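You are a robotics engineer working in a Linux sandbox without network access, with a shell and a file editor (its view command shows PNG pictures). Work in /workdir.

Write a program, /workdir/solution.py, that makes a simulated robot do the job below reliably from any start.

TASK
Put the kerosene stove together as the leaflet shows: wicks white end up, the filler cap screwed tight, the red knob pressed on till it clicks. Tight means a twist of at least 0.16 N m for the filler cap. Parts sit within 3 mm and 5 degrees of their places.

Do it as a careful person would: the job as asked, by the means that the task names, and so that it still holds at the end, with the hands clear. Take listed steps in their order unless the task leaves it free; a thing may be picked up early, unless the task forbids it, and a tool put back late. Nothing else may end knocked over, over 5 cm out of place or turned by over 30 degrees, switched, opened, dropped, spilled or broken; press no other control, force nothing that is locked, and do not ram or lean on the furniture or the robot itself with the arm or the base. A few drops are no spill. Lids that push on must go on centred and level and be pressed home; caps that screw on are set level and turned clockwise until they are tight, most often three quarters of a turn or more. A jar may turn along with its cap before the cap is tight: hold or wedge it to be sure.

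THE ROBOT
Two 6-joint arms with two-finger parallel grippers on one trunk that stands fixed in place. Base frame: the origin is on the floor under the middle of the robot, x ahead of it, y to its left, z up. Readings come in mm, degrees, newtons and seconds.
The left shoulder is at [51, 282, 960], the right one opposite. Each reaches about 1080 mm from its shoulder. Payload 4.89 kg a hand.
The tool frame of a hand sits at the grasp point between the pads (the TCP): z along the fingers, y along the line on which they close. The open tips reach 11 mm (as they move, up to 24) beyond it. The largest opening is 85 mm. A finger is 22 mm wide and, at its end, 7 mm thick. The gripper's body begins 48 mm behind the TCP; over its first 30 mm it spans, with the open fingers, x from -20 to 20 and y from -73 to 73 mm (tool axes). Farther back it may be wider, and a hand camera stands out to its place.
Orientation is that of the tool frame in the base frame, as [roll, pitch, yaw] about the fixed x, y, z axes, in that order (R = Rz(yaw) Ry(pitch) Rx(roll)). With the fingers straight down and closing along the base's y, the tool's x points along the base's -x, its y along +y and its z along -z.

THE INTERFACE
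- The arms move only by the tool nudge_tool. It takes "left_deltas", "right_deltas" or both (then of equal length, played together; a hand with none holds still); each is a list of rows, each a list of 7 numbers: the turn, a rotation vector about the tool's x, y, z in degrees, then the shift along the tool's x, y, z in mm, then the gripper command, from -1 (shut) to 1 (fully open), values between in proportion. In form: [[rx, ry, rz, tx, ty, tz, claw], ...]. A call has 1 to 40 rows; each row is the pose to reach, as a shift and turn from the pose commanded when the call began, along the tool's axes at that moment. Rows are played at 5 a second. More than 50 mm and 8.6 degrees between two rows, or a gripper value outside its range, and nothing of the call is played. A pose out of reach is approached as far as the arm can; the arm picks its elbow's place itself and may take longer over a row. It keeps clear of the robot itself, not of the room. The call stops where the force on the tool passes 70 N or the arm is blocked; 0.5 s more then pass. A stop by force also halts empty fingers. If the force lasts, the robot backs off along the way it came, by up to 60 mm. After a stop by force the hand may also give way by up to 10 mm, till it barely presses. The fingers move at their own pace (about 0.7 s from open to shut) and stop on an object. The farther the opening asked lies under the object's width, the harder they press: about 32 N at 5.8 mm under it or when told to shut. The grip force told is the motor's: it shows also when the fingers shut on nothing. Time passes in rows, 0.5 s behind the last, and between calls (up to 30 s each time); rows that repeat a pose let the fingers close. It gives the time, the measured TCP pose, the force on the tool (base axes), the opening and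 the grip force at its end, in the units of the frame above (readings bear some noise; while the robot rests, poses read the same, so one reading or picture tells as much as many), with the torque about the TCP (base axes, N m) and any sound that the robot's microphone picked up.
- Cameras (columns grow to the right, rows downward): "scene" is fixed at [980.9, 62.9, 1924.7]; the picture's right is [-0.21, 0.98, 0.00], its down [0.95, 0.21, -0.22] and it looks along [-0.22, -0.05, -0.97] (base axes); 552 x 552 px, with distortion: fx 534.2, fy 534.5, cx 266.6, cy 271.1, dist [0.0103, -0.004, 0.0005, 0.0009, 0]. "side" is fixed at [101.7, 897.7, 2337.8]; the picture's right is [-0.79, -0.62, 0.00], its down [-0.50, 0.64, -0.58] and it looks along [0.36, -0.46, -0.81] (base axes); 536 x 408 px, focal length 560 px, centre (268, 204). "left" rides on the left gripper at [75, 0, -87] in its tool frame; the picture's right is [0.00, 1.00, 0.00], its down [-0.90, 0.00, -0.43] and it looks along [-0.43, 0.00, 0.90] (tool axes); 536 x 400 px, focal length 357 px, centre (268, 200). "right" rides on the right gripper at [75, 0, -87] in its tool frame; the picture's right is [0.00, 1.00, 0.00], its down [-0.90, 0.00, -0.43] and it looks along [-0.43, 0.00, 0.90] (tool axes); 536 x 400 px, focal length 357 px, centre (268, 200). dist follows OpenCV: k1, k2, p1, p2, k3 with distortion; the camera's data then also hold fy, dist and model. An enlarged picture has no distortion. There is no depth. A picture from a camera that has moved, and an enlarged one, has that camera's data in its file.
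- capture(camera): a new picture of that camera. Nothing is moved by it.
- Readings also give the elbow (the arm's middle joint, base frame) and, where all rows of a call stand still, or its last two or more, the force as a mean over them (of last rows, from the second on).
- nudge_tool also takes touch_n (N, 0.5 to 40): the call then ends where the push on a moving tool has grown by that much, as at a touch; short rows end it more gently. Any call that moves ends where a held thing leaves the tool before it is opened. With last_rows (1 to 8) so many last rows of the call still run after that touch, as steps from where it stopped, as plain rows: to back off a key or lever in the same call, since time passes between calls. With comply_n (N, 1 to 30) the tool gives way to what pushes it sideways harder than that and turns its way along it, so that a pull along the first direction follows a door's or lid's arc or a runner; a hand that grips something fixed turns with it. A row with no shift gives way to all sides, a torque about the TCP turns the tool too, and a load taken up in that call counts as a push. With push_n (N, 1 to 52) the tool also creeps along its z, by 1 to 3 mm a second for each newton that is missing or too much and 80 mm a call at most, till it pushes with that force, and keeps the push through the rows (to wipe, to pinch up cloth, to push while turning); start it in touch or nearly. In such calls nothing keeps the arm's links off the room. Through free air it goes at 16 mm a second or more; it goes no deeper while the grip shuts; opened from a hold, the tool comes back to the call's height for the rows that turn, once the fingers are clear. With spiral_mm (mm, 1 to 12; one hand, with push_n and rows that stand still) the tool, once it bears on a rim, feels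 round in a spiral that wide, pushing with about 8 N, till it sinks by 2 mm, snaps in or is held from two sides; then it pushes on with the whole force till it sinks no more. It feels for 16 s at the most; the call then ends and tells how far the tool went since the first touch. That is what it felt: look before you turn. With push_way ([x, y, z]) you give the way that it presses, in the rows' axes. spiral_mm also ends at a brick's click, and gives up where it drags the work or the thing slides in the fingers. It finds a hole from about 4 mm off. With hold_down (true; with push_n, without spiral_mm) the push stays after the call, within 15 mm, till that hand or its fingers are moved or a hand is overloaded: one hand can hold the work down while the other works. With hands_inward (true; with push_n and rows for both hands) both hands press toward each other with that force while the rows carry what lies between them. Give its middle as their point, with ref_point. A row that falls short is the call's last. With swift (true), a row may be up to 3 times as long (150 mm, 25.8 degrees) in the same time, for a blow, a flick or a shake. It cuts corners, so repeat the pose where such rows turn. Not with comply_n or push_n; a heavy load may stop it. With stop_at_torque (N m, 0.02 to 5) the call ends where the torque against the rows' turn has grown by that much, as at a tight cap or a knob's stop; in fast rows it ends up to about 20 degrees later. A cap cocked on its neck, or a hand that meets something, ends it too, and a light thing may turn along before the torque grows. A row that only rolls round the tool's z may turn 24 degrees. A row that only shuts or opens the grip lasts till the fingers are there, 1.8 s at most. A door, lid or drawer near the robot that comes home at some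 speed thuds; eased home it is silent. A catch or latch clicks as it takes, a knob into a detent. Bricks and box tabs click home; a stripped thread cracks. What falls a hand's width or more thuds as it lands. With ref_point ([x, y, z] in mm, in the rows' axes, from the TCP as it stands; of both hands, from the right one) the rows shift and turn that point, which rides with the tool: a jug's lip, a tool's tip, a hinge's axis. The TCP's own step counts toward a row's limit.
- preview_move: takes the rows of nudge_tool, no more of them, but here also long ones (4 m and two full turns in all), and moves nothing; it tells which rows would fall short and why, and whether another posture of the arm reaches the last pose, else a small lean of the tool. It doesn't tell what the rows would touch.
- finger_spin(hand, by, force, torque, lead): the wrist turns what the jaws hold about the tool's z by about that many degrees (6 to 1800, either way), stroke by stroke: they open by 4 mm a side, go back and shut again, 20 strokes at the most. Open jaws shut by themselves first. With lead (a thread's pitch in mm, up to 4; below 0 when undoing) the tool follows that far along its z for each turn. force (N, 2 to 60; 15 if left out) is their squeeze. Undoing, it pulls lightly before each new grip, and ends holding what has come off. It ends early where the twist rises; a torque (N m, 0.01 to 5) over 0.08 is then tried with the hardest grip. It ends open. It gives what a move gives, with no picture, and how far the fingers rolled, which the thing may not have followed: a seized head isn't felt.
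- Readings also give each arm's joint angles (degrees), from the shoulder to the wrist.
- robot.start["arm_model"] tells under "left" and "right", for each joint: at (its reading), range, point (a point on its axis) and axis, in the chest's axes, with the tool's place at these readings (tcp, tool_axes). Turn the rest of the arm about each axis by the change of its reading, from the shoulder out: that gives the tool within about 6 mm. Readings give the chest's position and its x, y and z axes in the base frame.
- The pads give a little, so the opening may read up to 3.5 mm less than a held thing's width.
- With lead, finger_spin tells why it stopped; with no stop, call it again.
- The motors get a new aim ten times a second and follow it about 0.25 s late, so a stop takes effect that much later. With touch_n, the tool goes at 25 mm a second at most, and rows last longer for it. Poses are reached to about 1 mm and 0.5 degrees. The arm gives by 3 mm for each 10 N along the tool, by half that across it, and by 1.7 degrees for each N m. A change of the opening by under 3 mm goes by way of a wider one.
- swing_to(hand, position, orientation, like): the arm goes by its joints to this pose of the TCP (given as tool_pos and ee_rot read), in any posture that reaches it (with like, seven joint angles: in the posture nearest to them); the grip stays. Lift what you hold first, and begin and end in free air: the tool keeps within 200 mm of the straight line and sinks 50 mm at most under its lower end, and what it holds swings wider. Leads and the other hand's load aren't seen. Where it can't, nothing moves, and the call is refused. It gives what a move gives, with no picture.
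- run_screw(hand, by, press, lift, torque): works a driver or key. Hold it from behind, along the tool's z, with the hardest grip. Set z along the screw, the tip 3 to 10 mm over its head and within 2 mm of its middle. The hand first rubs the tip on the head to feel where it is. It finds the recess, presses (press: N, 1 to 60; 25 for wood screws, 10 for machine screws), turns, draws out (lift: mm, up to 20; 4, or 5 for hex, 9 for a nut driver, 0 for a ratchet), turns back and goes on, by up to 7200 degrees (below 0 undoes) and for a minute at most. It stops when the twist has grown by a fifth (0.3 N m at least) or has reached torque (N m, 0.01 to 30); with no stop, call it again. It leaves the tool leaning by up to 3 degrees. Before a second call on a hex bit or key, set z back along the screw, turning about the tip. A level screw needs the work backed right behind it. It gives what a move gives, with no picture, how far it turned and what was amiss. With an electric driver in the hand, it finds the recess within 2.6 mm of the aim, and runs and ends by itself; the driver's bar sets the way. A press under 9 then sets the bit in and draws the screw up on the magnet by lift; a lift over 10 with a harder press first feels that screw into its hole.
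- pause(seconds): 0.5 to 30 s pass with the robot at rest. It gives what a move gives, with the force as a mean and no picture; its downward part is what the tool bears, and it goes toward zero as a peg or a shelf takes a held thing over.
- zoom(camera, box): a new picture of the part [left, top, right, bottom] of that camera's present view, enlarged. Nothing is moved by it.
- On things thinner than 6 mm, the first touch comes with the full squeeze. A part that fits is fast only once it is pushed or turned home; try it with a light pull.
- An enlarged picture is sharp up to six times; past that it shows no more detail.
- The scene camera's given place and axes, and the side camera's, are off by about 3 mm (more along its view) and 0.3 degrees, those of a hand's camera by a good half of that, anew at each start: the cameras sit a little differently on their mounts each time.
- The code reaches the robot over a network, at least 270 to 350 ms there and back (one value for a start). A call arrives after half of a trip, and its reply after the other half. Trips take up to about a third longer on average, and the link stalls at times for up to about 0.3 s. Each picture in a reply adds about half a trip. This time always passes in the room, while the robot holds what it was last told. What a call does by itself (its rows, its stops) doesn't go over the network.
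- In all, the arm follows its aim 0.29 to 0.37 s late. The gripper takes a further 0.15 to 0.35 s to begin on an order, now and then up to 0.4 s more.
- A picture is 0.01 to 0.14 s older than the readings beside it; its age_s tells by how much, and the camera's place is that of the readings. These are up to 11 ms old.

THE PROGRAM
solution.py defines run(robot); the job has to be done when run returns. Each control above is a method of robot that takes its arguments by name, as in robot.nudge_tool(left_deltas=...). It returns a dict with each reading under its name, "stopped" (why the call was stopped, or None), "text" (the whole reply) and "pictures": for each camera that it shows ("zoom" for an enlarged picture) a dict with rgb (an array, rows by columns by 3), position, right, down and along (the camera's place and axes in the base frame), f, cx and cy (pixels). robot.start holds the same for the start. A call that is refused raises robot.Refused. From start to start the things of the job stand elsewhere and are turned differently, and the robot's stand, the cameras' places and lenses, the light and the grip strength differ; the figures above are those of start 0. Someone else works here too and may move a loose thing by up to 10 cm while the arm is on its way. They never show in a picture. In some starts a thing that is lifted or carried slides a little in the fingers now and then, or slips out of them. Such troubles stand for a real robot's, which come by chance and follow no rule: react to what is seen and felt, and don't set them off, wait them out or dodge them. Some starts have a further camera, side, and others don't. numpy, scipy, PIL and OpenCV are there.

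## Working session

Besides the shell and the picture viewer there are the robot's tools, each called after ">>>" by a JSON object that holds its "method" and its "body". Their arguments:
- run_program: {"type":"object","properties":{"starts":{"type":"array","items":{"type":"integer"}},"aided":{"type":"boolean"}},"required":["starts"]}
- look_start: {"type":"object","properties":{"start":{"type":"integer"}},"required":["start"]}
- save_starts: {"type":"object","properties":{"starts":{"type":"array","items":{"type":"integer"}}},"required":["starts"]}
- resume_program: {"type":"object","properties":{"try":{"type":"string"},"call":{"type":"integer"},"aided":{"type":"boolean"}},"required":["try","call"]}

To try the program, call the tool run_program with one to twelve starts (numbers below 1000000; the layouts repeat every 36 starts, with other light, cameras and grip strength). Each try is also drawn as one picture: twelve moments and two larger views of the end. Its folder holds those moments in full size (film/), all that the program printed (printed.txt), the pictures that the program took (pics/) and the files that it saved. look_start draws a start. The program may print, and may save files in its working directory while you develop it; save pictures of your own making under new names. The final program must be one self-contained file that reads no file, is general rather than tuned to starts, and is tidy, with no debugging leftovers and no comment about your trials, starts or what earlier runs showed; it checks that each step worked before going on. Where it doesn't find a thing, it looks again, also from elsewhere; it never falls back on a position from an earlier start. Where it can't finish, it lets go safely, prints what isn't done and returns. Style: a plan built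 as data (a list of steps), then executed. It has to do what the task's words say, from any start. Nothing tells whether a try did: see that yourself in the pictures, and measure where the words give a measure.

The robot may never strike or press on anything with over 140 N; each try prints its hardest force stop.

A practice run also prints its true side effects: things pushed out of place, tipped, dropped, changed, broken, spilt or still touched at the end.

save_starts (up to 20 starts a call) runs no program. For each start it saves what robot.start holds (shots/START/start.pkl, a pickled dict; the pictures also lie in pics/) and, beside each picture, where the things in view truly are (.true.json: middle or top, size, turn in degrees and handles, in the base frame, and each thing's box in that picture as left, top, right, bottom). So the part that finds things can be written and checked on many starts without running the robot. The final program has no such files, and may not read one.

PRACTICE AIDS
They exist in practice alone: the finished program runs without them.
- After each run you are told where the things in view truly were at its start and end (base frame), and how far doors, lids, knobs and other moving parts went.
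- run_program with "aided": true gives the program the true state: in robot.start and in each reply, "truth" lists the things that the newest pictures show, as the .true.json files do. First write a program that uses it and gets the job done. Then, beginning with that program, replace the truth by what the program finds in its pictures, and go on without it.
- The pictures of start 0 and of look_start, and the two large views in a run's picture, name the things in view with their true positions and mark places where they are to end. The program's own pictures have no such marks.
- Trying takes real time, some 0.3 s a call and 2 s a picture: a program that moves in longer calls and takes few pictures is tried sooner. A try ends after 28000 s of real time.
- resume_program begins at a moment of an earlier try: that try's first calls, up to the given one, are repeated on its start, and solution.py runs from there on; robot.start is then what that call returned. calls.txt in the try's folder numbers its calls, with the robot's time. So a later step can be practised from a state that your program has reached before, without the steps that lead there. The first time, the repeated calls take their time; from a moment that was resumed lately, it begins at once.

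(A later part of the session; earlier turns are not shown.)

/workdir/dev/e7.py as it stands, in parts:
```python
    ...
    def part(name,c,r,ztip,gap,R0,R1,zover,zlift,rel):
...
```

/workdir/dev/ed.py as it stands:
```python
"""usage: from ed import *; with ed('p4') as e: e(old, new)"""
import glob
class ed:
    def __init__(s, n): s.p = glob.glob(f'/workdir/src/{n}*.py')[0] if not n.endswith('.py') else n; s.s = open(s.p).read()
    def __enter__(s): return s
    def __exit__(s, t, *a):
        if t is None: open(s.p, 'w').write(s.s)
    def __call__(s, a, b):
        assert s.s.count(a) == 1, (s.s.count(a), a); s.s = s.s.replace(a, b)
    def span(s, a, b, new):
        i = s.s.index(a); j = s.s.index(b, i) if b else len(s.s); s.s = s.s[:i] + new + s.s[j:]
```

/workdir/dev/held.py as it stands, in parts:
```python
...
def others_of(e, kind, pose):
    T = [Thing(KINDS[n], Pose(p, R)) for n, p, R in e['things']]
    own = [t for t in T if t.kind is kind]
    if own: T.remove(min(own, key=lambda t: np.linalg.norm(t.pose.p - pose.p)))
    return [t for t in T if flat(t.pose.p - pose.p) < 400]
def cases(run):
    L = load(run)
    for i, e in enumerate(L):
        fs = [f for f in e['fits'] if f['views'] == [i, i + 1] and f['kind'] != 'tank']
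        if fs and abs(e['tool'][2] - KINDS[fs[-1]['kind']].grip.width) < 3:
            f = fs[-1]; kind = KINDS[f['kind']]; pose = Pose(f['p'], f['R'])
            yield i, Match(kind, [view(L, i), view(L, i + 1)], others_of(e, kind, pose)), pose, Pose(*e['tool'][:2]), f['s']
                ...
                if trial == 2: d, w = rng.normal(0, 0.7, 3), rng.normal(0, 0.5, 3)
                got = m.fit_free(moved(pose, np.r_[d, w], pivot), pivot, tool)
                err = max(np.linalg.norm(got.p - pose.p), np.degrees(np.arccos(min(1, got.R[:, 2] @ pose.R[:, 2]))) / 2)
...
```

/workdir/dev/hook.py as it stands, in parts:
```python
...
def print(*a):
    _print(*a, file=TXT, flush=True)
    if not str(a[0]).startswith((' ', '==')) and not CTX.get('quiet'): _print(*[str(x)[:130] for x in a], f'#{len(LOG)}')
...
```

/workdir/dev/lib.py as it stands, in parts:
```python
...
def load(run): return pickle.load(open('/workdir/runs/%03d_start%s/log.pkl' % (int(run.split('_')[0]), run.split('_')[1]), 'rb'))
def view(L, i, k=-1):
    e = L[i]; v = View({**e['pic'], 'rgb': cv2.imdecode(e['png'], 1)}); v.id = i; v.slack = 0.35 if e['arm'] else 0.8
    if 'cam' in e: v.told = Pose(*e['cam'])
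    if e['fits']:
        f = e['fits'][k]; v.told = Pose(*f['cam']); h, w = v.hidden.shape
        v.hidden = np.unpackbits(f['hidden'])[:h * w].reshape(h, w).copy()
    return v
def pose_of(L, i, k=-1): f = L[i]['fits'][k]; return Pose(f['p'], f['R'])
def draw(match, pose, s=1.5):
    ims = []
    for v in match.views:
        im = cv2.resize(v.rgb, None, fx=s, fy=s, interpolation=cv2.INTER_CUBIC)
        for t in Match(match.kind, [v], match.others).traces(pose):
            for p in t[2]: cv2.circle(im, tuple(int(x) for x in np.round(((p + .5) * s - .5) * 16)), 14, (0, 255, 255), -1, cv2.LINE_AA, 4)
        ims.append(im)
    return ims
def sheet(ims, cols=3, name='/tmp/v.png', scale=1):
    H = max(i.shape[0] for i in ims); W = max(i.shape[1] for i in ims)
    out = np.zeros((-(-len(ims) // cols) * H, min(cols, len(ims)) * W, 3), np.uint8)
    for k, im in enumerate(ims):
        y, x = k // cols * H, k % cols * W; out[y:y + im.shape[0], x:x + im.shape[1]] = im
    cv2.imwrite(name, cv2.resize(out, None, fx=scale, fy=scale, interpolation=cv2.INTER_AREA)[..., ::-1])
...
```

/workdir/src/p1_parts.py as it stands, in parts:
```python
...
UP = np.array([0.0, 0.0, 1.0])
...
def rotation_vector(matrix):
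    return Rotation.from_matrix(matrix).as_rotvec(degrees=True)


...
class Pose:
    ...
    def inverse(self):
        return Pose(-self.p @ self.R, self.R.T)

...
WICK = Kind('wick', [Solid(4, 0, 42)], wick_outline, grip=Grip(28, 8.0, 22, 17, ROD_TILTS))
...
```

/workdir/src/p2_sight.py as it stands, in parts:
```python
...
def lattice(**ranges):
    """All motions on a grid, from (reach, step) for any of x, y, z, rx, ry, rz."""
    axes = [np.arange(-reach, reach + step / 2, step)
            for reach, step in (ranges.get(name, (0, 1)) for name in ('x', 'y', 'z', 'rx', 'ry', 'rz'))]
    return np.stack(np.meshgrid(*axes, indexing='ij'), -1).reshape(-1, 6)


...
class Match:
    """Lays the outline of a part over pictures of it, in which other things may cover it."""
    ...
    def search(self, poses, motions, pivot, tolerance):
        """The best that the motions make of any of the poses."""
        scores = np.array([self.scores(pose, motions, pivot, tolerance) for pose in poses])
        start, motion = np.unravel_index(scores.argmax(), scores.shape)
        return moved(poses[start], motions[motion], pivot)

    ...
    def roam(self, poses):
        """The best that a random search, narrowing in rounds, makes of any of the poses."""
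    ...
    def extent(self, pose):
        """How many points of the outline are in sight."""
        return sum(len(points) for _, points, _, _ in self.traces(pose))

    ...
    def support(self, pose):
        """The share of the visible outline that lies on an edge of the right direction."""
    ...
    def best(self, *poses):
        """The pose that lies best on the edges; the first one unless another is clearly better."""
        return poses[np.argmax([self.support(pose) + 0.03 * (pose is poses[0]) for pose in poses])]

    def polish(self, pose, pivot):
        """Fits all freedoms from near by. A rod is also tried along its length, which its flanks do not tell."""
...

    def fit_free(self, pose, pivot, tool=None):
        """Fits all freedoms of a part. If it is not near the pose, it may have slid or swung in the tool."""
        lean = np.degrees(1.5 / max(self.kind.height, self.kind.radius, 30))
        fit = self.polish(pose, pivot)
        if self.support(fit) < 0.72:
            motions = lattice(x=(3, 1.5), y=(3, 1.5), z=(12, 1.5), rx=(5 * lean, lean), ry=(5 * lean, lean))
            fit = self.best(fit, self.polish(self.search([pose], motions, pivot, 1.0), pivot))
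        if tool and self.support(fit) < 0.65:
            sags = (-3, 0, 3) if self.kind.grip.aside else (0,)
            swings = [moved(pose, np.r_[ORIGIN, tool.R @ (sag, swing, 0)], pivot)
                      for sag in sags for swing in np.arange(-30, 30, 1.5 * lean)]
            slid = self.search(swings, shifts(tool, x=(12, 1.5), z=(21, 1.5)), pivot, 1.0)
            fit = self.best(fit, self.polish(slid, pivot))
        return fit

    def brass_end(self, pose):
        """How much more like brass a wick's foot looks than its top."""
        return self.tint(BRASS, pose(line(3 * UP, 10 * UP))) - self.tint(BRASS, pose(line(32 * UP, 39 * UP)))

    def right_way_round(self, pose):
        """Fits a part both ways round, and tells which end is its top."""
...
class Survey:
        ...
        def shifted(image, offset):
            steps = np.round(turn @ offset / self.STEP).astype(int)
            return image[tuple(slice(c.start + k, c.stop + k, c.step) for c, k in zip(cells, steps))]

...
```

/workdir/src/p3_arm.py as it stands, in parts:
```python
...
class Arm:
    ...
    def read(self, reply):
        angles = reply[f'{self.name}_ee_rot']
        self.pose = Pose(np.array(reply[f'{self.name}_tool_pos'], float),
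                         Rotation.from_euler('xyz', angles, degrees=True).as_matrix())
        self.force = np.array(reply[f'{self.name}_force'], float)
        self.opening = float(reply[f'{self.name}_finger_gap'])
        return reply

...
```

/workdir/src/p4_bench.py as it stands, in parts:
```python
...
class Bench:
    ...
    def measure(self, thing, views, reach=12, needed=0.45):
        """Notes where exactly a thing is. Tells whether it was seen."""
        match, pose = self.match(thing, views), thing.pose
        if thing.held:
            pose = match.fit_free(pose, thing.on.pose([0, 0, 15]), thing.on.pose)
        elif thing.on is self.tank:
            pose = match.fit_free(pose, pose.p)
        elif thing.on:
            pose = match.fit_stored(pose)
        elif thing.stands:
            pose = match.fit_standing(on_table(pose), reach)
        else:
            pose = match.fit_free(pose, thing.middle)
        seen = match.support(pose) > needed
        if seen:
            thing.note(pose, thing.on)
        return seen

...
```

```bash
cd /workdir/dev; cat > t_sh.py <<'EOF'
from held import *
L = load('24_11')
for i, m, pose, tool, s in cases('24_11'):
    if i == 125:
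        prior = [Pose(p, R) for n, p, R in L[125]['things'] if n == 'heat shield'][0]
        t = time.time(); got = m.polish(m.roam([prior.shifted(-z * UP) for z in range(0, 40, 6)]), tool([0, 0, 15])); print(prior.p, prior.lean, got.p, got.lean, m.support(got), time.time() - t)
        b, a = tool.inverse() @ prior, tool.inverse() @ got; pv = b.inverse()([0, 0, 15]); print(a(pv) - b(pv), rotation_vector(a.R @ b.R.T))
        ims = draw(m, got, 1)
for run, ids in (('24_2', 103), ('24_2', 106), ('24_2', 147)):
    L = load(run); V = [view(L, i) for i in range(ids, ids + 3)]; pose = pose_of(L, ids)
    m = Match(WICK, V, others_of(L[ids], None, pose)); got = m.right_way_round(pose); t = time.time(); got = m.right_way_round(m.roam([got]))
    print(run, ids, f'{m.support(pose):.2f} -> {m.support(got):.2f}', got(WICK.middle), got.R[:, 2], f'brass {m.brass_end(got):.2f} ext {m.extent(got)}/{Match(WICK, V).extent(got)}', time.time() - t)
sheet(ims, 2)
EOF
python t_sh.py
```

```text
[803.58  81.37 947.82] 0.2014168424787528 [792.12  99.01 916.19] 10.21648236479485 0.7844311377245509 2.349308967590332
[ 7.89  2.31 18.73] [-8.39  2.05  5.83]
24_2 103 0.38 -> 0.89 [ 758.59 -197.5   761.08] [-0.96 -0.28  0.01] brass 1.27 ext 174/174 1.12394380569458
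24_2 106 0.35 -> 0.78 [ 758.42 -197.73  761.25] [-0.96 -0.28  0.01] brass 1.31 ext 174/174 1.093785285949707
24_2 147 0.37 -> 0.40 [ 758.66 -197.82  760.93] [-0.92 -0.38  0.06] brass 1.30 ext 174/174 1.0691423416137695
```

View /tmp/v.png

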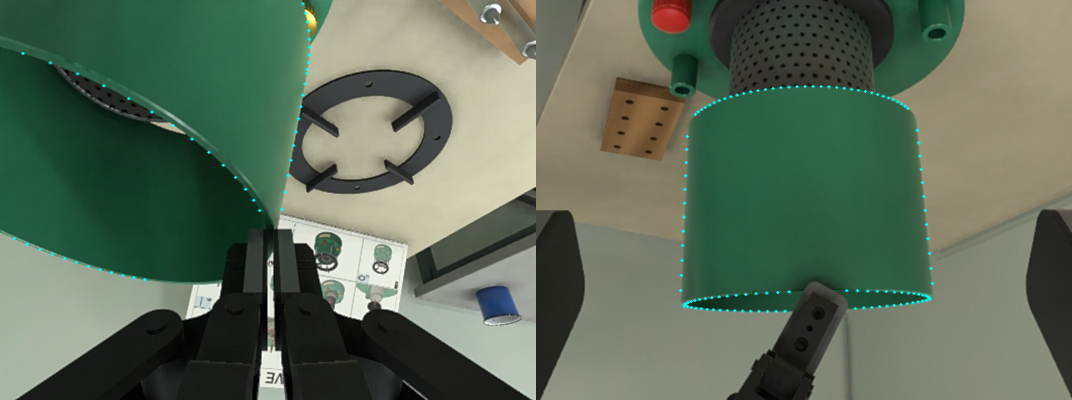

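```bash
cd /workdir; python - <<'EOF'
import glob, re
for kind in ('heat shield', 'outer chimney', 'pan support', 'inner chimney'):
    print(kind)
    for d in sorted(glob.glob('runs/02[34]_start*')):
        L = open(d + '/log.txt').read().split('\n'); out = []
        for i, l in enumerate(L):
            if l.startswith('  GRASP ' + kind):
                g = []; held = ''
                for m in L[i - 1:]:
                    x = re.search(r'\] g([\d.]+)/(\d+)', m)
                    if x and len(g) < 4: g.append(x[1]); f = x[2] if len(g) == 1 else f
                    if 'HELD' in m: held = re.sub(r'\s+', ' ', m.split('slid')[1].replace('turn', '').replace('BIG','')); break
                    if 'slipped' in m: held = 'SLIP'; break
                v = [abs(float(x)) for x in re.findall(r'-?[\d.]+', held)] if held != 'SLIP' else [9]
                if max(v[:5]) > 2.2 or max(v) == 0 or 'tilt 2' in l or 'tilt 3' in l: out.append(f"t{re.search(r'tilt (.d*[0-9]*)', l)[1]} {f}N {'/'.join(g)} {held}")
        if out: print('  ', d[6:].replace('start', ''), ' | '.join(out))
EOF
```

```text
heat shield
   23_14 t29 20N 4.1/4.1/4.1/4.1  [-1.3 0.5 -0.9] [ 0.2 0.1 -0.1] 
   23_17 t22 30N 4.1/4.1/4.1/4.1  [-1.5 0.1 -0.3] [ 0.2 -0.1 -0.1] 
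   23_18 t22 32N 4.1/4.1/4.1/4.1  [-2.4 -1.2 0.4] [-0.4 -0.2 0.2] 
   23_19 t29 20N 4.0/4.0/3.5  [ 0. -0.3 1.9] [-0.5 0.2 0.3] 
   24_11 t29 27N 4.2/2.4/4.0/2.4  [0. 0. 0.] [0. 0. 0.]  | t4 26N 3.6/3.6/0.0 SLIP
   24_15 t15 36N 3.7/3.7/3.7/3.7  [-2.7 0.6 0.1] [ 0.1 0.2 -0. ] 
   24_5 t0 37N 3.6/3.6/3.6/3.6  [-0.4 -0.1 2.4] [1. 0.1 0. ] 
   24_8 t22 27N 4.1/4.1/4.1/4.1  [-1.9 -1.4 0.3] [-0.7 -0.3 0.3] 
outer chimney
   23_1 t29 35N 4.9/4.9/4.9/4.9  [-0.7 -1.1 0.4] [-1.4 -0.2 0.8] 
   23_16 t57 21N 3.4/3.4/3.4/3.4  [-0.7 -1.1 -2.3] [-1.1 -1.5 1.7] 
   23_18 t22 31N 4.1/4.1/4.1/4.1  [0.3 0.8 0. ] [ 0.7 -0.1 -0.3] 
   23_19 t29 21N 4.7/4.7/4.7/4.7  [-0.4 -0.9 -0.4] [-0.6 -0.2 0.3] 
   24_11 t22 27N 4.4/4.4/27.6/4.4  [ 1.4 0.7 -0.1] [ 0.4 0.4 -0.2] 
   24_15 t57 36N 4.1/4.1/4.1/4.1  [-4.9 -1.1 -1.3] [-0.7 -4.2 1. ] 
   24_5 t29 38N 5.0/5.0/5.0/5.0  [-0.9 0.9 -0.5] [ 1.4 -0. -0.7] 
   24_6 t22 20N 4.6/4.6/4.6/4.6  [-0.2 -0.9 0.1] [-0.4 -0.1 0.1] 
   24_7 t15 29N 4.0/3.0/0.1 SLIP
   24_8 t15 27N 4.2/4.2/4.2/3.9  [-1. -0.6 3.7] [-0. -8.8 0. ] 
pan support
   23_18 t22 36N 66.1/66.1/66.1/66.1  [ 0.2 -0. -0.4] [-0.1 -0.1 -0.2] 
   24_8 t0 30N 66.3/66.3/0.2 SLIP
inner chimney
   23_14 t8 22N 55.2/55.2/55.2/54.7  [1.4 0.5 6.5] [ 0.5 -0.6 -0.1] 
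   23_18 t22 34N 56.1/56.1/56.1/56.1  [ 0.4 -0.2 0. ] [ 0. -0.3 -0. ] 
   23_19 t8 23N 55.0/55.0/55.0/55.0  [ 1.4 -0.1 5.4] [ 0.1 -0.7 -0. ] 
   24_15 t0 39N 55.3/55.3/54.7/54.7  [ 0.4 -0.4 3.6] [-0. 0.6 -0. ] 
   24_7 t8 32N 55.2/55.2/55.2/54.6  [ 1.9 -0.2 5.6] [-0. -1. 0.] 
   24_8 t8 30N 56.0/56.0/0.0 SLIP | t8 30N 55.2/55.2/55.2/55.0  [ 1.1 -0.1 3.3] [ 0. -0.4 -0. ] 
```

```bash
cd /workdir/dev; cat > /tmp/e3.py <<'EOF'
import sys; sys.path.insert(0, '/workdir/dev')
from ed import *
with ed('p2') as e:
    e.span("    def fit_free(self", "    def brass_end", '''    def fit_free(self, pose, pivot):
        """Fits all freedoms of a part. If it is not near the pose, it may have slid, swung or rolled."""
        lean = np.degrees(1.5 / max(self.kind.height, self.kind.radius, 30))
        fit = self.polish(pose, pivot)
        if self.support(fit) < 0.72:
            motions = lattice(x=(3, 1.5), y=(3, 1.5), z=(12, 1.5), rx=(5 * lean, lean), ry=(5 * lean, lean))
            fit = self.best(fit, self.polish(self.search([pose], motions, pivot, 1.0), pivot))
        if self.support(fit) < 0.62:
            lower = [pose.shifted(-z * UP) for z in np.linspace(0, min(self.kind.size, 30), 6)]
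            fit = self.best(fit, self.polish(self.roam([fit, *lower]), pivot))
        return fit

''')
with ed('p4') as e:
    e("match.fit_free(pose, thing.on.pose([0, 0, 15]), thing.on.pose)", "match.fit_free(pose, thing.on.pose([0, 0, 15]))")
EOF
cp ../src/p2_sight.py /tmp/p2_before.py; python /tmp/e3.py; sed -i 's/pivot), pivot, tool)/pivot), pivot)/' held.py; timeout 570 python held.py "24_0 24_5 24_6 24_10 24_12 24_13 23_16 23_18"
```

```text
red knob        ... X.. ... ... x.. ... ... ... ... 
filler cap      ... o.o ... ... ... ... ... .X. 
wick            ... ... ... X.. ... ... ... ... ... oX. ... ... Xo. o.. ... ... 
inner chimney   ... ... ... ... ... ... ... ... 
flame spreader  ... ... ... ... ... ... ... ... 
outer chimney   ... ... ... ... ... ... ... ... ... ... ... ... ... ... ... ... 
heat shield     ... ... ... ... ... ... ... ... ... ... ... ... ... ... ... ... 
post            ... o.. ... ... ... .Xo ... X.. ... ... o.. ... ... ... .X. ... 
pan support     ... ... ... ... ... ... ... ... 
316s
```

```bash
cd /workdir; python - <<'EOF'
import glob, re
for d in sorted(glob.glob('runs/02[34]_start*')):
    t = open(d + '/log.txt').read(); t = t[t.index('== screw'):]; t = t[:t.index('SITS')]; t = t[t.rindex('GRASP'):]
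    z0 = float(re.search(r'hold \[.* ([\d.]+)\]', t)[1]); out = []
    for l in t.split('\n'):
        m = re.search(r'HELD.*slid \[(.*?)\] turn \[(.*?)\]', l)
        if m: out.append('slid[' + ' '.join(m[1].split()) + ']')
        m = re.search(r'see filler cap \[\d+, \d+\] (\S+)', l)
        if m: s = m[1]
        m = re.search(r'n\d+ \[(.*?)\] F\[(.*?)\]', l)
        if m and ('TOUCH' in l or 'spiral' in l or 'rolled' in l):
            z = float(m[1].split()[2]) - z0 - 819
            out.append(('S' if 'spiral' in l else 'R' + re.search(r'rolled: (\S+)\.', l)[1] + ':' if 'rolled' in l else 'T') + f'{z:.1f}' + (re.search(r'touch: (\[.*?\])', l)[1] if 'first touch: [' in l else ''))
    print(d[6:].replace('start', ''), s, ' '.join(out))
EOF
```

```text
23_1 0.79/104 slid[0.6 -0.4 -0.8] T5.7 R720:1.8 R349:0.3
23_14 0.74/96 slid[0.8 -0.3 -1.7] T8.9 T8.4 S4.6[-0.2, 0.0, -0.4] T4.6 R720:0.1 R363:-1.4
23_16 0.73/104 slid[0.5 0.1 -0.4] T5.3 R720:1.6 R372:0.7
23_17 0.72/104 slid[0.1 0. -0.3] T5.3 R720:1.3 R342:0.6
23_18 0.80/104 slid[0.9 -0.1 -0.8] T5.3 R720:2.2 R356:0.1Traceback (most recent call last):
  File "<stdin>", line 4, in <module>
TypeError: 'NoneType' object is not subscriptable
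```

```bash
cd /workdir && cat build.sh && wc -l src/*
```

```text
#!/bin/bash
cd /workdir; cat src/p[1-5]_*.py > solution.py
[ "$1" = final ] || cat dev/hook.py $2 >> solution.py
python -c "import ast;ast.parse(open('solution.py').read())" && wc -l solution.py
  415 src/p1_parts.py
  332 src/p2_sight.py
  319 src/p3_arm.py
  291 src/p4_bench.py
  421 src/p5_job.py
 1778 total
```

```bash
cd /workdir && cat src/p1_parts*
```

```text
"""Puts the kerosene stove together in the order of its leaflet.

The fixed camera shows roughly where the parts are. The hand cameras, calibrated on the stove
itself, measure each part before it is gripped, in the hand, and again on its seat.
Lengths are in mm, angles in degrees, forces in N.
"""
import re
from dataclasses import dataclass, field
from functools import lru_cache
from typing import Callable

import cv2
import numpy as np
from scipy.ndimage import map_coordinates
from scipy.optimize import least_squares
from scipy.spatial.distance import cdist
from scipy.spatial.transform import Rotation

UP = np.array([0.0, 0.0, 1.0])
TABLE = 740.0       # height of the table top
SIDE_ROOM = 750.0   # how far to either side a hand may go
TILE = 120.0        # side of the squares in which the table is searched for a lost thing


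class Trouble(Exception):
    """A step did not go as planned; it may be tried again."""


class Missing(Exception):
    """A thing is found by none of the cameras."""


# ------------------------------------------------------------------------------------ geometry

def rotation(vector):
    return Rotation.from_rotvec(vector, degrees=True).as_matrix()


def rotation_vector(matrix):
    return Rotation.from_matrix(matrix).as_rotvec(degrees=True)


def polar(radius, angle, z=0.0):
    angle = np.radians(angle)
    return np.stack(np.broadcast_arrays(radius * np.cos(angle), radius * np.sin(angle), z), -1)


def bearing(vector):
    return float(np.degrees(np.arctan2(vector[1], vector[0])))


def wrap(angle):
    return (angle + 180.0) % 360.0 - 180.0


def flat(vector):
    """Length of a vector as seen from above."""
    return np.hypot(vector[..., 0], vector[..., 1])


def unit(vector):
    return vector / np.maximum(np.linalg.norm(vector, axis=-1, keepdims=True), 1e-9)


def from_line(points, a, b):
    """How far points lie from the line a-b, as seen from above."""
    span = (b - a)[:2]
    share = np.clip((points - a)[..., :2] @ span / max(span @ span, 1e-6), 0, 1)
    return flat(points - a - share[..., None] * (b - a))


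@dataclass(frozen=True)
class Pose:
    p: np.ndarray
    R: np.ndarray = field(default_factory=lambda: np.eye(3))

    def __call__(self, points):
        return self.p + np.asarray(points, float) @ self.R.T

    def __matmul__(self, other):
        return Pose(self(other.p), self.R @ other.R)

    def inverse(self):
        return Pose(-self.p @ self.R, self.R.T)

    def shifted(self, by):
        return Pose(self.p + by, self.R)

    def towards(self, other, share):
        swing = rotation(share * rotation_vector(self.R.T @ other.R))
        return Pose(self.p + share * (other.p - self.p), self.R @ swing)

    @property
    def yaw(self):
        return bearing(self.R[:, 0])

    @property
    def lean(self):
        return float(np.degrees(np.arccos(np.clip(self.R[2, 2], -1, 1))))


def standing(place, yaw=0.0):
    return Pose(np.array(place, float), rotation(yaw * UP))


def on_table(pose):
    return standing([*pose.p[:2], TABLE], pose.yaw)


# ------------------------------------------------------------------------------ the parts' shapes
# Each part has its own frame: the origin in the middle of its foot, z along its axis.

ORIGIN = np.zeros(3)
SPINDLE = polar(101.0, 0.0)
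NECK = polar(101.0, -90.0)
SOCKETS = polar(102.0, 45.0 + 90.0 * np.arange(4))
WICK_HOLES = polar(39.0, 22.5 + 45.0 * np.arange(8))
WICK_STORE = [np.array([x, y, 5.0]) for y in (-19, 19) for x in (-54, -18, 18, 54)]
POST_STORE = [np.array([x, 0.0, 5.0]) for x in (-69, -23, 23, 69)]


@dataclass(frozen=True)
class Solid:
    """An upright prism: all that lies between two radii from the line a-b."""
    outer: float
    bottom: float
    top: float
    inner: float = 0.0
    a: np.ndarray = field(default_factory=ORIGIN.copy)
    b: np.ndarray = None

    def ends(self):
        return np.array([self.a, self.a if self.b is None else self.b])

    def points(self):
        rims = [polar(self.outer, np.arange(0, 360, 15.0), z) for z in (self.bottom, self.top)]
        return np.vstack([rim + end for rim in rims for end in self.ends()])

    def beside(self, points, pose):
        """How far points lie to the side of it, as seen from above."""
        return from_line(points, *pose(self.ends() + [[0, 0, self.bottom], [0, 0, self.top]])) - self.outer

    def clearance(self, points):
        """How far points, given in its frame, are from it. Room beyond its ends counts threefold."""
        radius, z = from_line(points, *self.ends()), points[:, 2]
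        return np.max([radius - self.outer, self.inner - radius, 3 * (z - self.top), 3 * (self.bottom - z)], 0)

    def summit(self, pose):
        return pose(self.points())[:, 2].max()

    def covers(self, eye, points, margin):
        """Which points it hides from the eye, if it is wider by the margin (all in its frame)."""
        rays = points - eye + 1e-6
        levels = np.array([[self.bottom + 1.0], [self.top - 1.0]])
        enter, leave = np.sort(np.clip((levels - eye[2]) / rays[:, 2], 0, 1), 0)[..., None]
        a, b = self.ends()
        centres = np.linspace(a, b, int(flat(b - a) / self.outer) + 1)[:, None]
        first, span = (eye + enter * rays - centres)[..., :2], ((leave - enter) * rays)[:, :2]
        share = np.clip(-(first * span).sum(-1) / np.maximum((span * span).sum(-1), 1e-9), 0, 1)
        nearest, farthest = flat(first + share[..., None] * span), np.maximum(flat(first), flat(first + span))
        crosses = (nearest < self.outer + margin) & (farthest > self.inner - margin)
        return crosses.any(0) & (leave > enter)[:, 0]


def arc(eye, radius, z, side, span, centre=ORIGIN):
    """Part of a level circle: near to an eye above it (1) or far from it (-1); from below, the reverse."""
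    count = int(np.clip(np.radians(span) * radius / 1.2, 8, 36))
    middle = bearing((eye - centre) * (side if eye[2] > z else -side))
    return centre + polar(radius, middle + np.linspace(-span, span, count), z)


def circle(radius, z, centre=ORIGIN):
    return centre + polar(radius, np.linspace(0, 360, int(np.clip(3 * radius, 14, 64)), False), z)


def line(a, b, count=12):
    return np.linspace(a, b, count)


def flanks(eye, radius, bottom, top, centre=ORIGIN, count=12):
    """The two straight edges that an upright cylinder shows to the eye."""
    spread = np.degrees(np.arccos(min(radius / max(flat(eye - centre), 1e-6), 1.0)))
    feet = centre + polar(radius, bearing(eye - centre) + np.array([-spread, spread]))
    return [line(foot + bottom * UP, foot + top * UP, count) for foot in feet]


def tank_outline(eye):
    curves = [circle(4.29, 100.3, hole) for hole in WICK_HOLES]
    for socket in SOCKETS:
        curves += [circle(6.16, 105.0, socket), arc(eye, 10.0, 104.6, -1, 80, socket),
                   arc(eye, 10.2, 75.7, 1, 60, socket), *flanks(eye, 10.2, 79, 101, socket, 6)]
    return curves + [circle(49.25, 100.3), arc(eye, 71.5, 83.0, -1, 80), arc(eye, 71.5, 75.0, 1, 70),
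                     arc(eye, 124.4, 73.7, -1, 80), arc(eye, 124.1, 0.0, 1, 60),
                     arc(eye, 24.1, 106.2, -1, 80), arc(eye, 11.9, 75.5, 1, 80, NECK),
                     arc(eye, 7.7, 75.0, 1, 70, SPINDLE)]


def knob_outline(eye):
    return [arc(eye, 13.0, 17.3, -1, 80), arc(eye, 12.5, 17.3, 1, 60), arc(eye, 13.1, 0.0, 1, 65),
            *flanks(eye, 13.3, 3, 12, count=6)]


def cap_outline(eye):
    return [arc(eye, 14.0, 14.5, -1, 80), arc(eye, 13.3, 14.0, 1, 60), arc(eye, 14.1, 0.0, 1, 65),
            *flanks(eye, 14.1, 3, 11, count=6)]


def wick_outline(eye):
    return [arc(eye, 3.15, 42.1, -1, 65), arc(eye, 3.9, 30.4, 1, 60), arc(eye, 3.4, 0.0, 1, 55),
            *flanks(eye, 3.9, 3, 28), *flanks(eye, 3.8, 32, 38, count=5)]


def post_outline(eye):
    point = [line(low[0], high[0], 4) for low, high in zip(flanks(eye, 3.6, 140, 141), flanks(eye, 1.2, 145, 146))]
    return [arc(eye, 5.8, 135.3, 1, 70), arc(eye, 5.2, 0.0, 1, 55), *point,
            *flanks(eye, 5.95, 3, 132, count=24)]


def spreader_outline(eye):
    return [arc(eye, 30.7, 11.8, -1, 85), arc(eye, 30.7, 7.8, 1, 80), arc(eye, 6.8, 11.8, 1, 65),
            arc(eye, 6.9, 26.1, -1, 65), *flanks(eye, 6.8, 14, 24, count=5)]


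def tube_outline(radius, height):
    def outline(eye):
        return [arc(eye, radius + 0.4, height - 0.8, -1, 85), arc(eye, radius - 2.7, height + 0.2, 1, 80),
                arc(eye, radius - 0.3, 0.0, 1, 60), *flanks(eye, radius, 6, height - 8)]
    return outline


def ring_outline(eye):
    curves = [arc(eye, 118.0, 5.0, -1, 85), arc(eye, 118.0, 0.0, 1, 85), arc(eye, 84.2, 5.0, 1, 85),
              arc(eye, 84.2, 0.0, -1, 85)]
    for hole, angle in zip(SOCKETS, range(0, 360, 90)):
        along, across = polar(1.0, angle), polar(2.75, angle + 90)
        across = across * np.sign(across @ eye)
        curves += [arc(eye, 4.5, 5.0, 1, 80, hole),
                   line(60 * along - across + 21.1 * UP, 78 * along - across + 21.1 * UP, 6),
                   line(60 * along + across + 6.0 * UP, 78 * along + across + 6.0 * UP, 6)]
    return curves


def block_outline(length, width, height):
    def outline(eye):
        corners = np.array([[1, 1], [-1, 1], [-1, -1], [1, -1], [1, 1]]) * [length / 2, width / 2]
        curves = []
        for a, b in zip(corners, corners[1:]):
            z = 0.0 if (eye[:2] - a) @ (a + b) > 0 else height
            curves.append(line([*(0.9 * a + 0.1 * b), z], [*(0.1 * a + 0.9 * b), z], 16))
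        return curves
    return outline


# Tints are weights on the logarithms of red, green and blue; a part stands out from the table by 1.
GREEN, RED, BRASS = np.array([-4, 4, 0]), np.array([1.6, -1.6, 0]), np.array([0, 1.8, -1.8])
WOOD, DARK, SLATE = np.array([3, 0, -3]), np.full(3, -0.7), np.array([0, -6, 6])


def probes(tint, radius, z, beside, heights, count=20):
    """Points on a circle that bear the tint, each with points beside it that show the table."""
    return [(tint, polar(radius, angle, z), [polar(beside, angle, height) for height in heights])
            for angle in np.linspace(0, 360, count, False) + 9]


def tube_probes(tint, radius, height):
    return (probes(tint, radius, height / 2, radius + 5, (0, height), 28)
            + probes(tint, radius, height / 2, radius - 6, (0, height), 10))


def block_probes(length, width, height):
    edge = [(u, v) for u in np.linspace(-1, 1, 6) for v in (-1, 1)]
    edge += [(u, v) for u in (-1, 1) for v in (-0.6, 0, 0.6)]
    return [(WOOD, np.array([u * (length / 2 - 4), v * (width / 2 - 4), height]),
             [np.array([u * (length / 2 + 5), v * (width / 2 + 5), z]) for z in (0, height)])
            for u, v in edge]


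@dataclass(frozen=True)
class Grip:
    """How a part is held."""
    tips: float             # height of the finger tips over its foot
    width: float            # opening while it is held
    approach: float         # opening on the way to it
    release: float          # opening that lets it go
    tilts: tuple            # leans of the tool that may be used
    floor: float = -np.inf  # height over its foot that the corners of the tips must clear
    ahead: float = 0.0      # how far the middle of the pads lies beyond its axis
    aside: float = 0.0      # how far from its axis the pinch lies, along the line of closing


@dataclass(frozen=True, eq=False)
class Kind:
    name: str
    solids: list
    outline: Callable
    probes: list = ()
    symmetry: float = 0.0   # turn after which it looks the same; 0 for round things
    grip: Grip = None

    @property
    def radius(self):
        return max(solid.outer + flat(solid.ends()).max() for solid in self.solids)

    @property
    def height(self):
        return max(solid.top for solid in self.solids)

    @property
    def size(self):
        return max(self.radius, self.height / 2)

    @property
    def middle(self):
        return self.height / 2 * UP

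    def points(self):
        return np.vstack([solid.points() for solid in self.solids])

    def turned(self, pose, turn):
        """The pose after a turn about the part's middle."""
        return Pose(pose(self.middle) - turn @ pose.R @ self.middle, turn @ pose.R)

    def lying(self, place, heading):
        """The pose in which it lies on that place with its top towards the heading."""
        upright = standing(place + self.radius * UP - self.middle, heading)
        return self.turned(upright, rotation(polar(90.0, heading + 90)))


ANY_TILT = (0, 8, 15, 22, 29, 36, 43, 50)
ROD_TILTS = (0, 8, 15, 22, 29, 36, 43, -43, 50, -50, 57, -57)
ALL_TILTS = (0, *(side * tilt for tilt in (15, 22, 29, 36, 43, 50, 57, 75, 90) for side in (1, -1)))
TANK = Kind('tank',
            [Solid(124, 0, 75), Solid(71, 73, 84), Solid(49.5, 82, 100), Solid(24.5, 98, 108),
             Solid(4, 73, 94, a=SPINDLE), Solid(10, 73, 90, a=NECK),
             *(Solid(10, 73, 105, a=socket) for socket in SOCKETS)],
            tank_outline,
            probes(GREEN, 115, 75, 130, (0, 75)) + probes(GREEN, 80, 75, 64, (85,))
            + [(BRASS, NECK + polar(4, a, 89), [NECK + polar(19, a, 76)]) for a in range(0, 360, 45)],
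            360, Grip(99, 48.1, 62, 62, ANY_TILT[:7], floor=97.5, ahead=6))
KNOB = Kind('red knob', [Solid(13.4, 0, 18)], knob_outline, probes(RED, 8, 15, 19, (0, 18), 12),
            0, Grip(5, 26.9, 45, 42, ANY_TILT[:5], floor=0.5))
CAP = Kind('filler cap', [Solid(14.4, 0, 15)], cap_outline, probes(BRASS, 9, 13, 20, (0, 16), 12),
           0, Grip(4, 28.6, 47, 44, (0,), floor=0.5))
WICK = Kind('wick', [Solid(4, 0, 42)], wick_outline, grip=Grip(28, 8.0, 22, 17, ROD_TILTS))
POST = Kind('post', [Solid(6, 0, 146)], post_outline, grip=Grip(119, 11.4, 28, 24, ROD_TILTS))
INNER = Kind('inner chimney', [Solid(28, 0, 75, 25)], tube_outline(28, 75),
             tube_probes(DARK, 26.5, 75), 0, Grip(55, 55.2, 75, 70, ANY_TILT[:7]))
SPREADER = Kind('flame spreader', [Solid(31, 0, 11), Solid(6.5, 11, 27)], spreader_outline,
                probes(DARK, 26, 11, 36, (11,), 14) + probes(SLATE, 18, 11, 38, (11,), 14),
                0, Grip(14, 13.2, 32, 28, ANY_TILT[:5], floor=11.5))
OUTER = Kind('outer chimney', [Solid(53, 0, 95, 50)], tube_outline(53, 95),
             tube_probes(DARK, 51.5, 95), 0, Grip(78, 4.1, 16, 10, ANY_TILT[:5], aside=51.5))
SHIELD = Kind('heat shield', [Solid(75.5, 0, 110, 72.5)], tube_outline(75.5, 110),
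              tube_probes(GREEN, 74, 110), 0, Grip(91, 3.6, 16, 11, ANY_TILT[:5], aside=74))
RING = Kind('pan support',
            [Solid(118, 0, 4.7, 84),
             *(Solid(2.5, 4.7, 21.5, a=polar(54, a), b=polar(116, a)) for a in range(0, 360, 90))],
            ring_outline,
            probes(DARK, 113, 5, 123, (0,)) + probes(SLATE, 92, 5, 76, (0,))
            + [(DARK, polar(r, a, 14), [polar(r, a + 14, 0), polar(r, a - 14, 0)])
               for a in range(0, 360, 90) for r in (60, 68, 76)],
            90, Grip(7, 65.7, 85, 80, ANY_TILT[:4], floor=5.5, aside=83))
WICK_BLOCK = Kind('wick block', [Solid(40, 0, 17, a=polar(-46, 0), b=polar(46, 0))],
                  block_outline(145, 75, 17), block_probes(145, 75, 17), 180)
POST_BLOCK = Kind('post block', [Solid(32, 0, 30, a=polar(-74, 0), b=polar(74, 0))],
                  block_outline(190, 60, 30), block_probes(190, 60, 30), 180)
RODS, TUBES = (WICK, POST), (INNER, OUTER, SHIELD)


class Thing:
    """A part or a block, and what is known of its whereabouts."""

    def __init__(self, kind, place=None, on=None):
        self.kind = kind
        self.on = on                # the block, the tank or the arm that bears it; None if it is loose
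        self.place = place          # its pose in the frame of what bears it
        self.lost = place is None
        self.source = None          # what bore it, and where, before it was last gripped
        self.seat = None            # the seat that it was picked for

    @property
    def pose(self):
        return self.on.pose @ self.place if self.on else self.place

    @property
    def held(self):
        return self.on is not None and not isinstance(self.on, Thing)

    @property
    def known(self):
        return not self.lost and (self.on is None or self.held or self.on.known)

    @property
    def stands(self):
        """Whether it stands flat on the table."""
        return self.on is None and self.place.lean < 4 and abs(self.place.p[2] - TABLE) < 3

    @property
    def middle(self):
        return self.pose(self.kind.middle)

    def points(self):
        return self.pose(self.kind.points())

    def note(self, pose, on):
        self.on, self.place = on, on.pose.inverse() @ pose if on else pose

    def room(self, points):
        """How far points lie from its footprint."""
        return self.kind.solids[0].beside(points, self.pose)

    def covers(self, eye, points, margin):
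        inward = self.pose.inverse()
        eye, points = inward(eye), inward(points)
        return np.any([solid.covers(eye, points, margin) for solid in self.kind.solids], 0)
```

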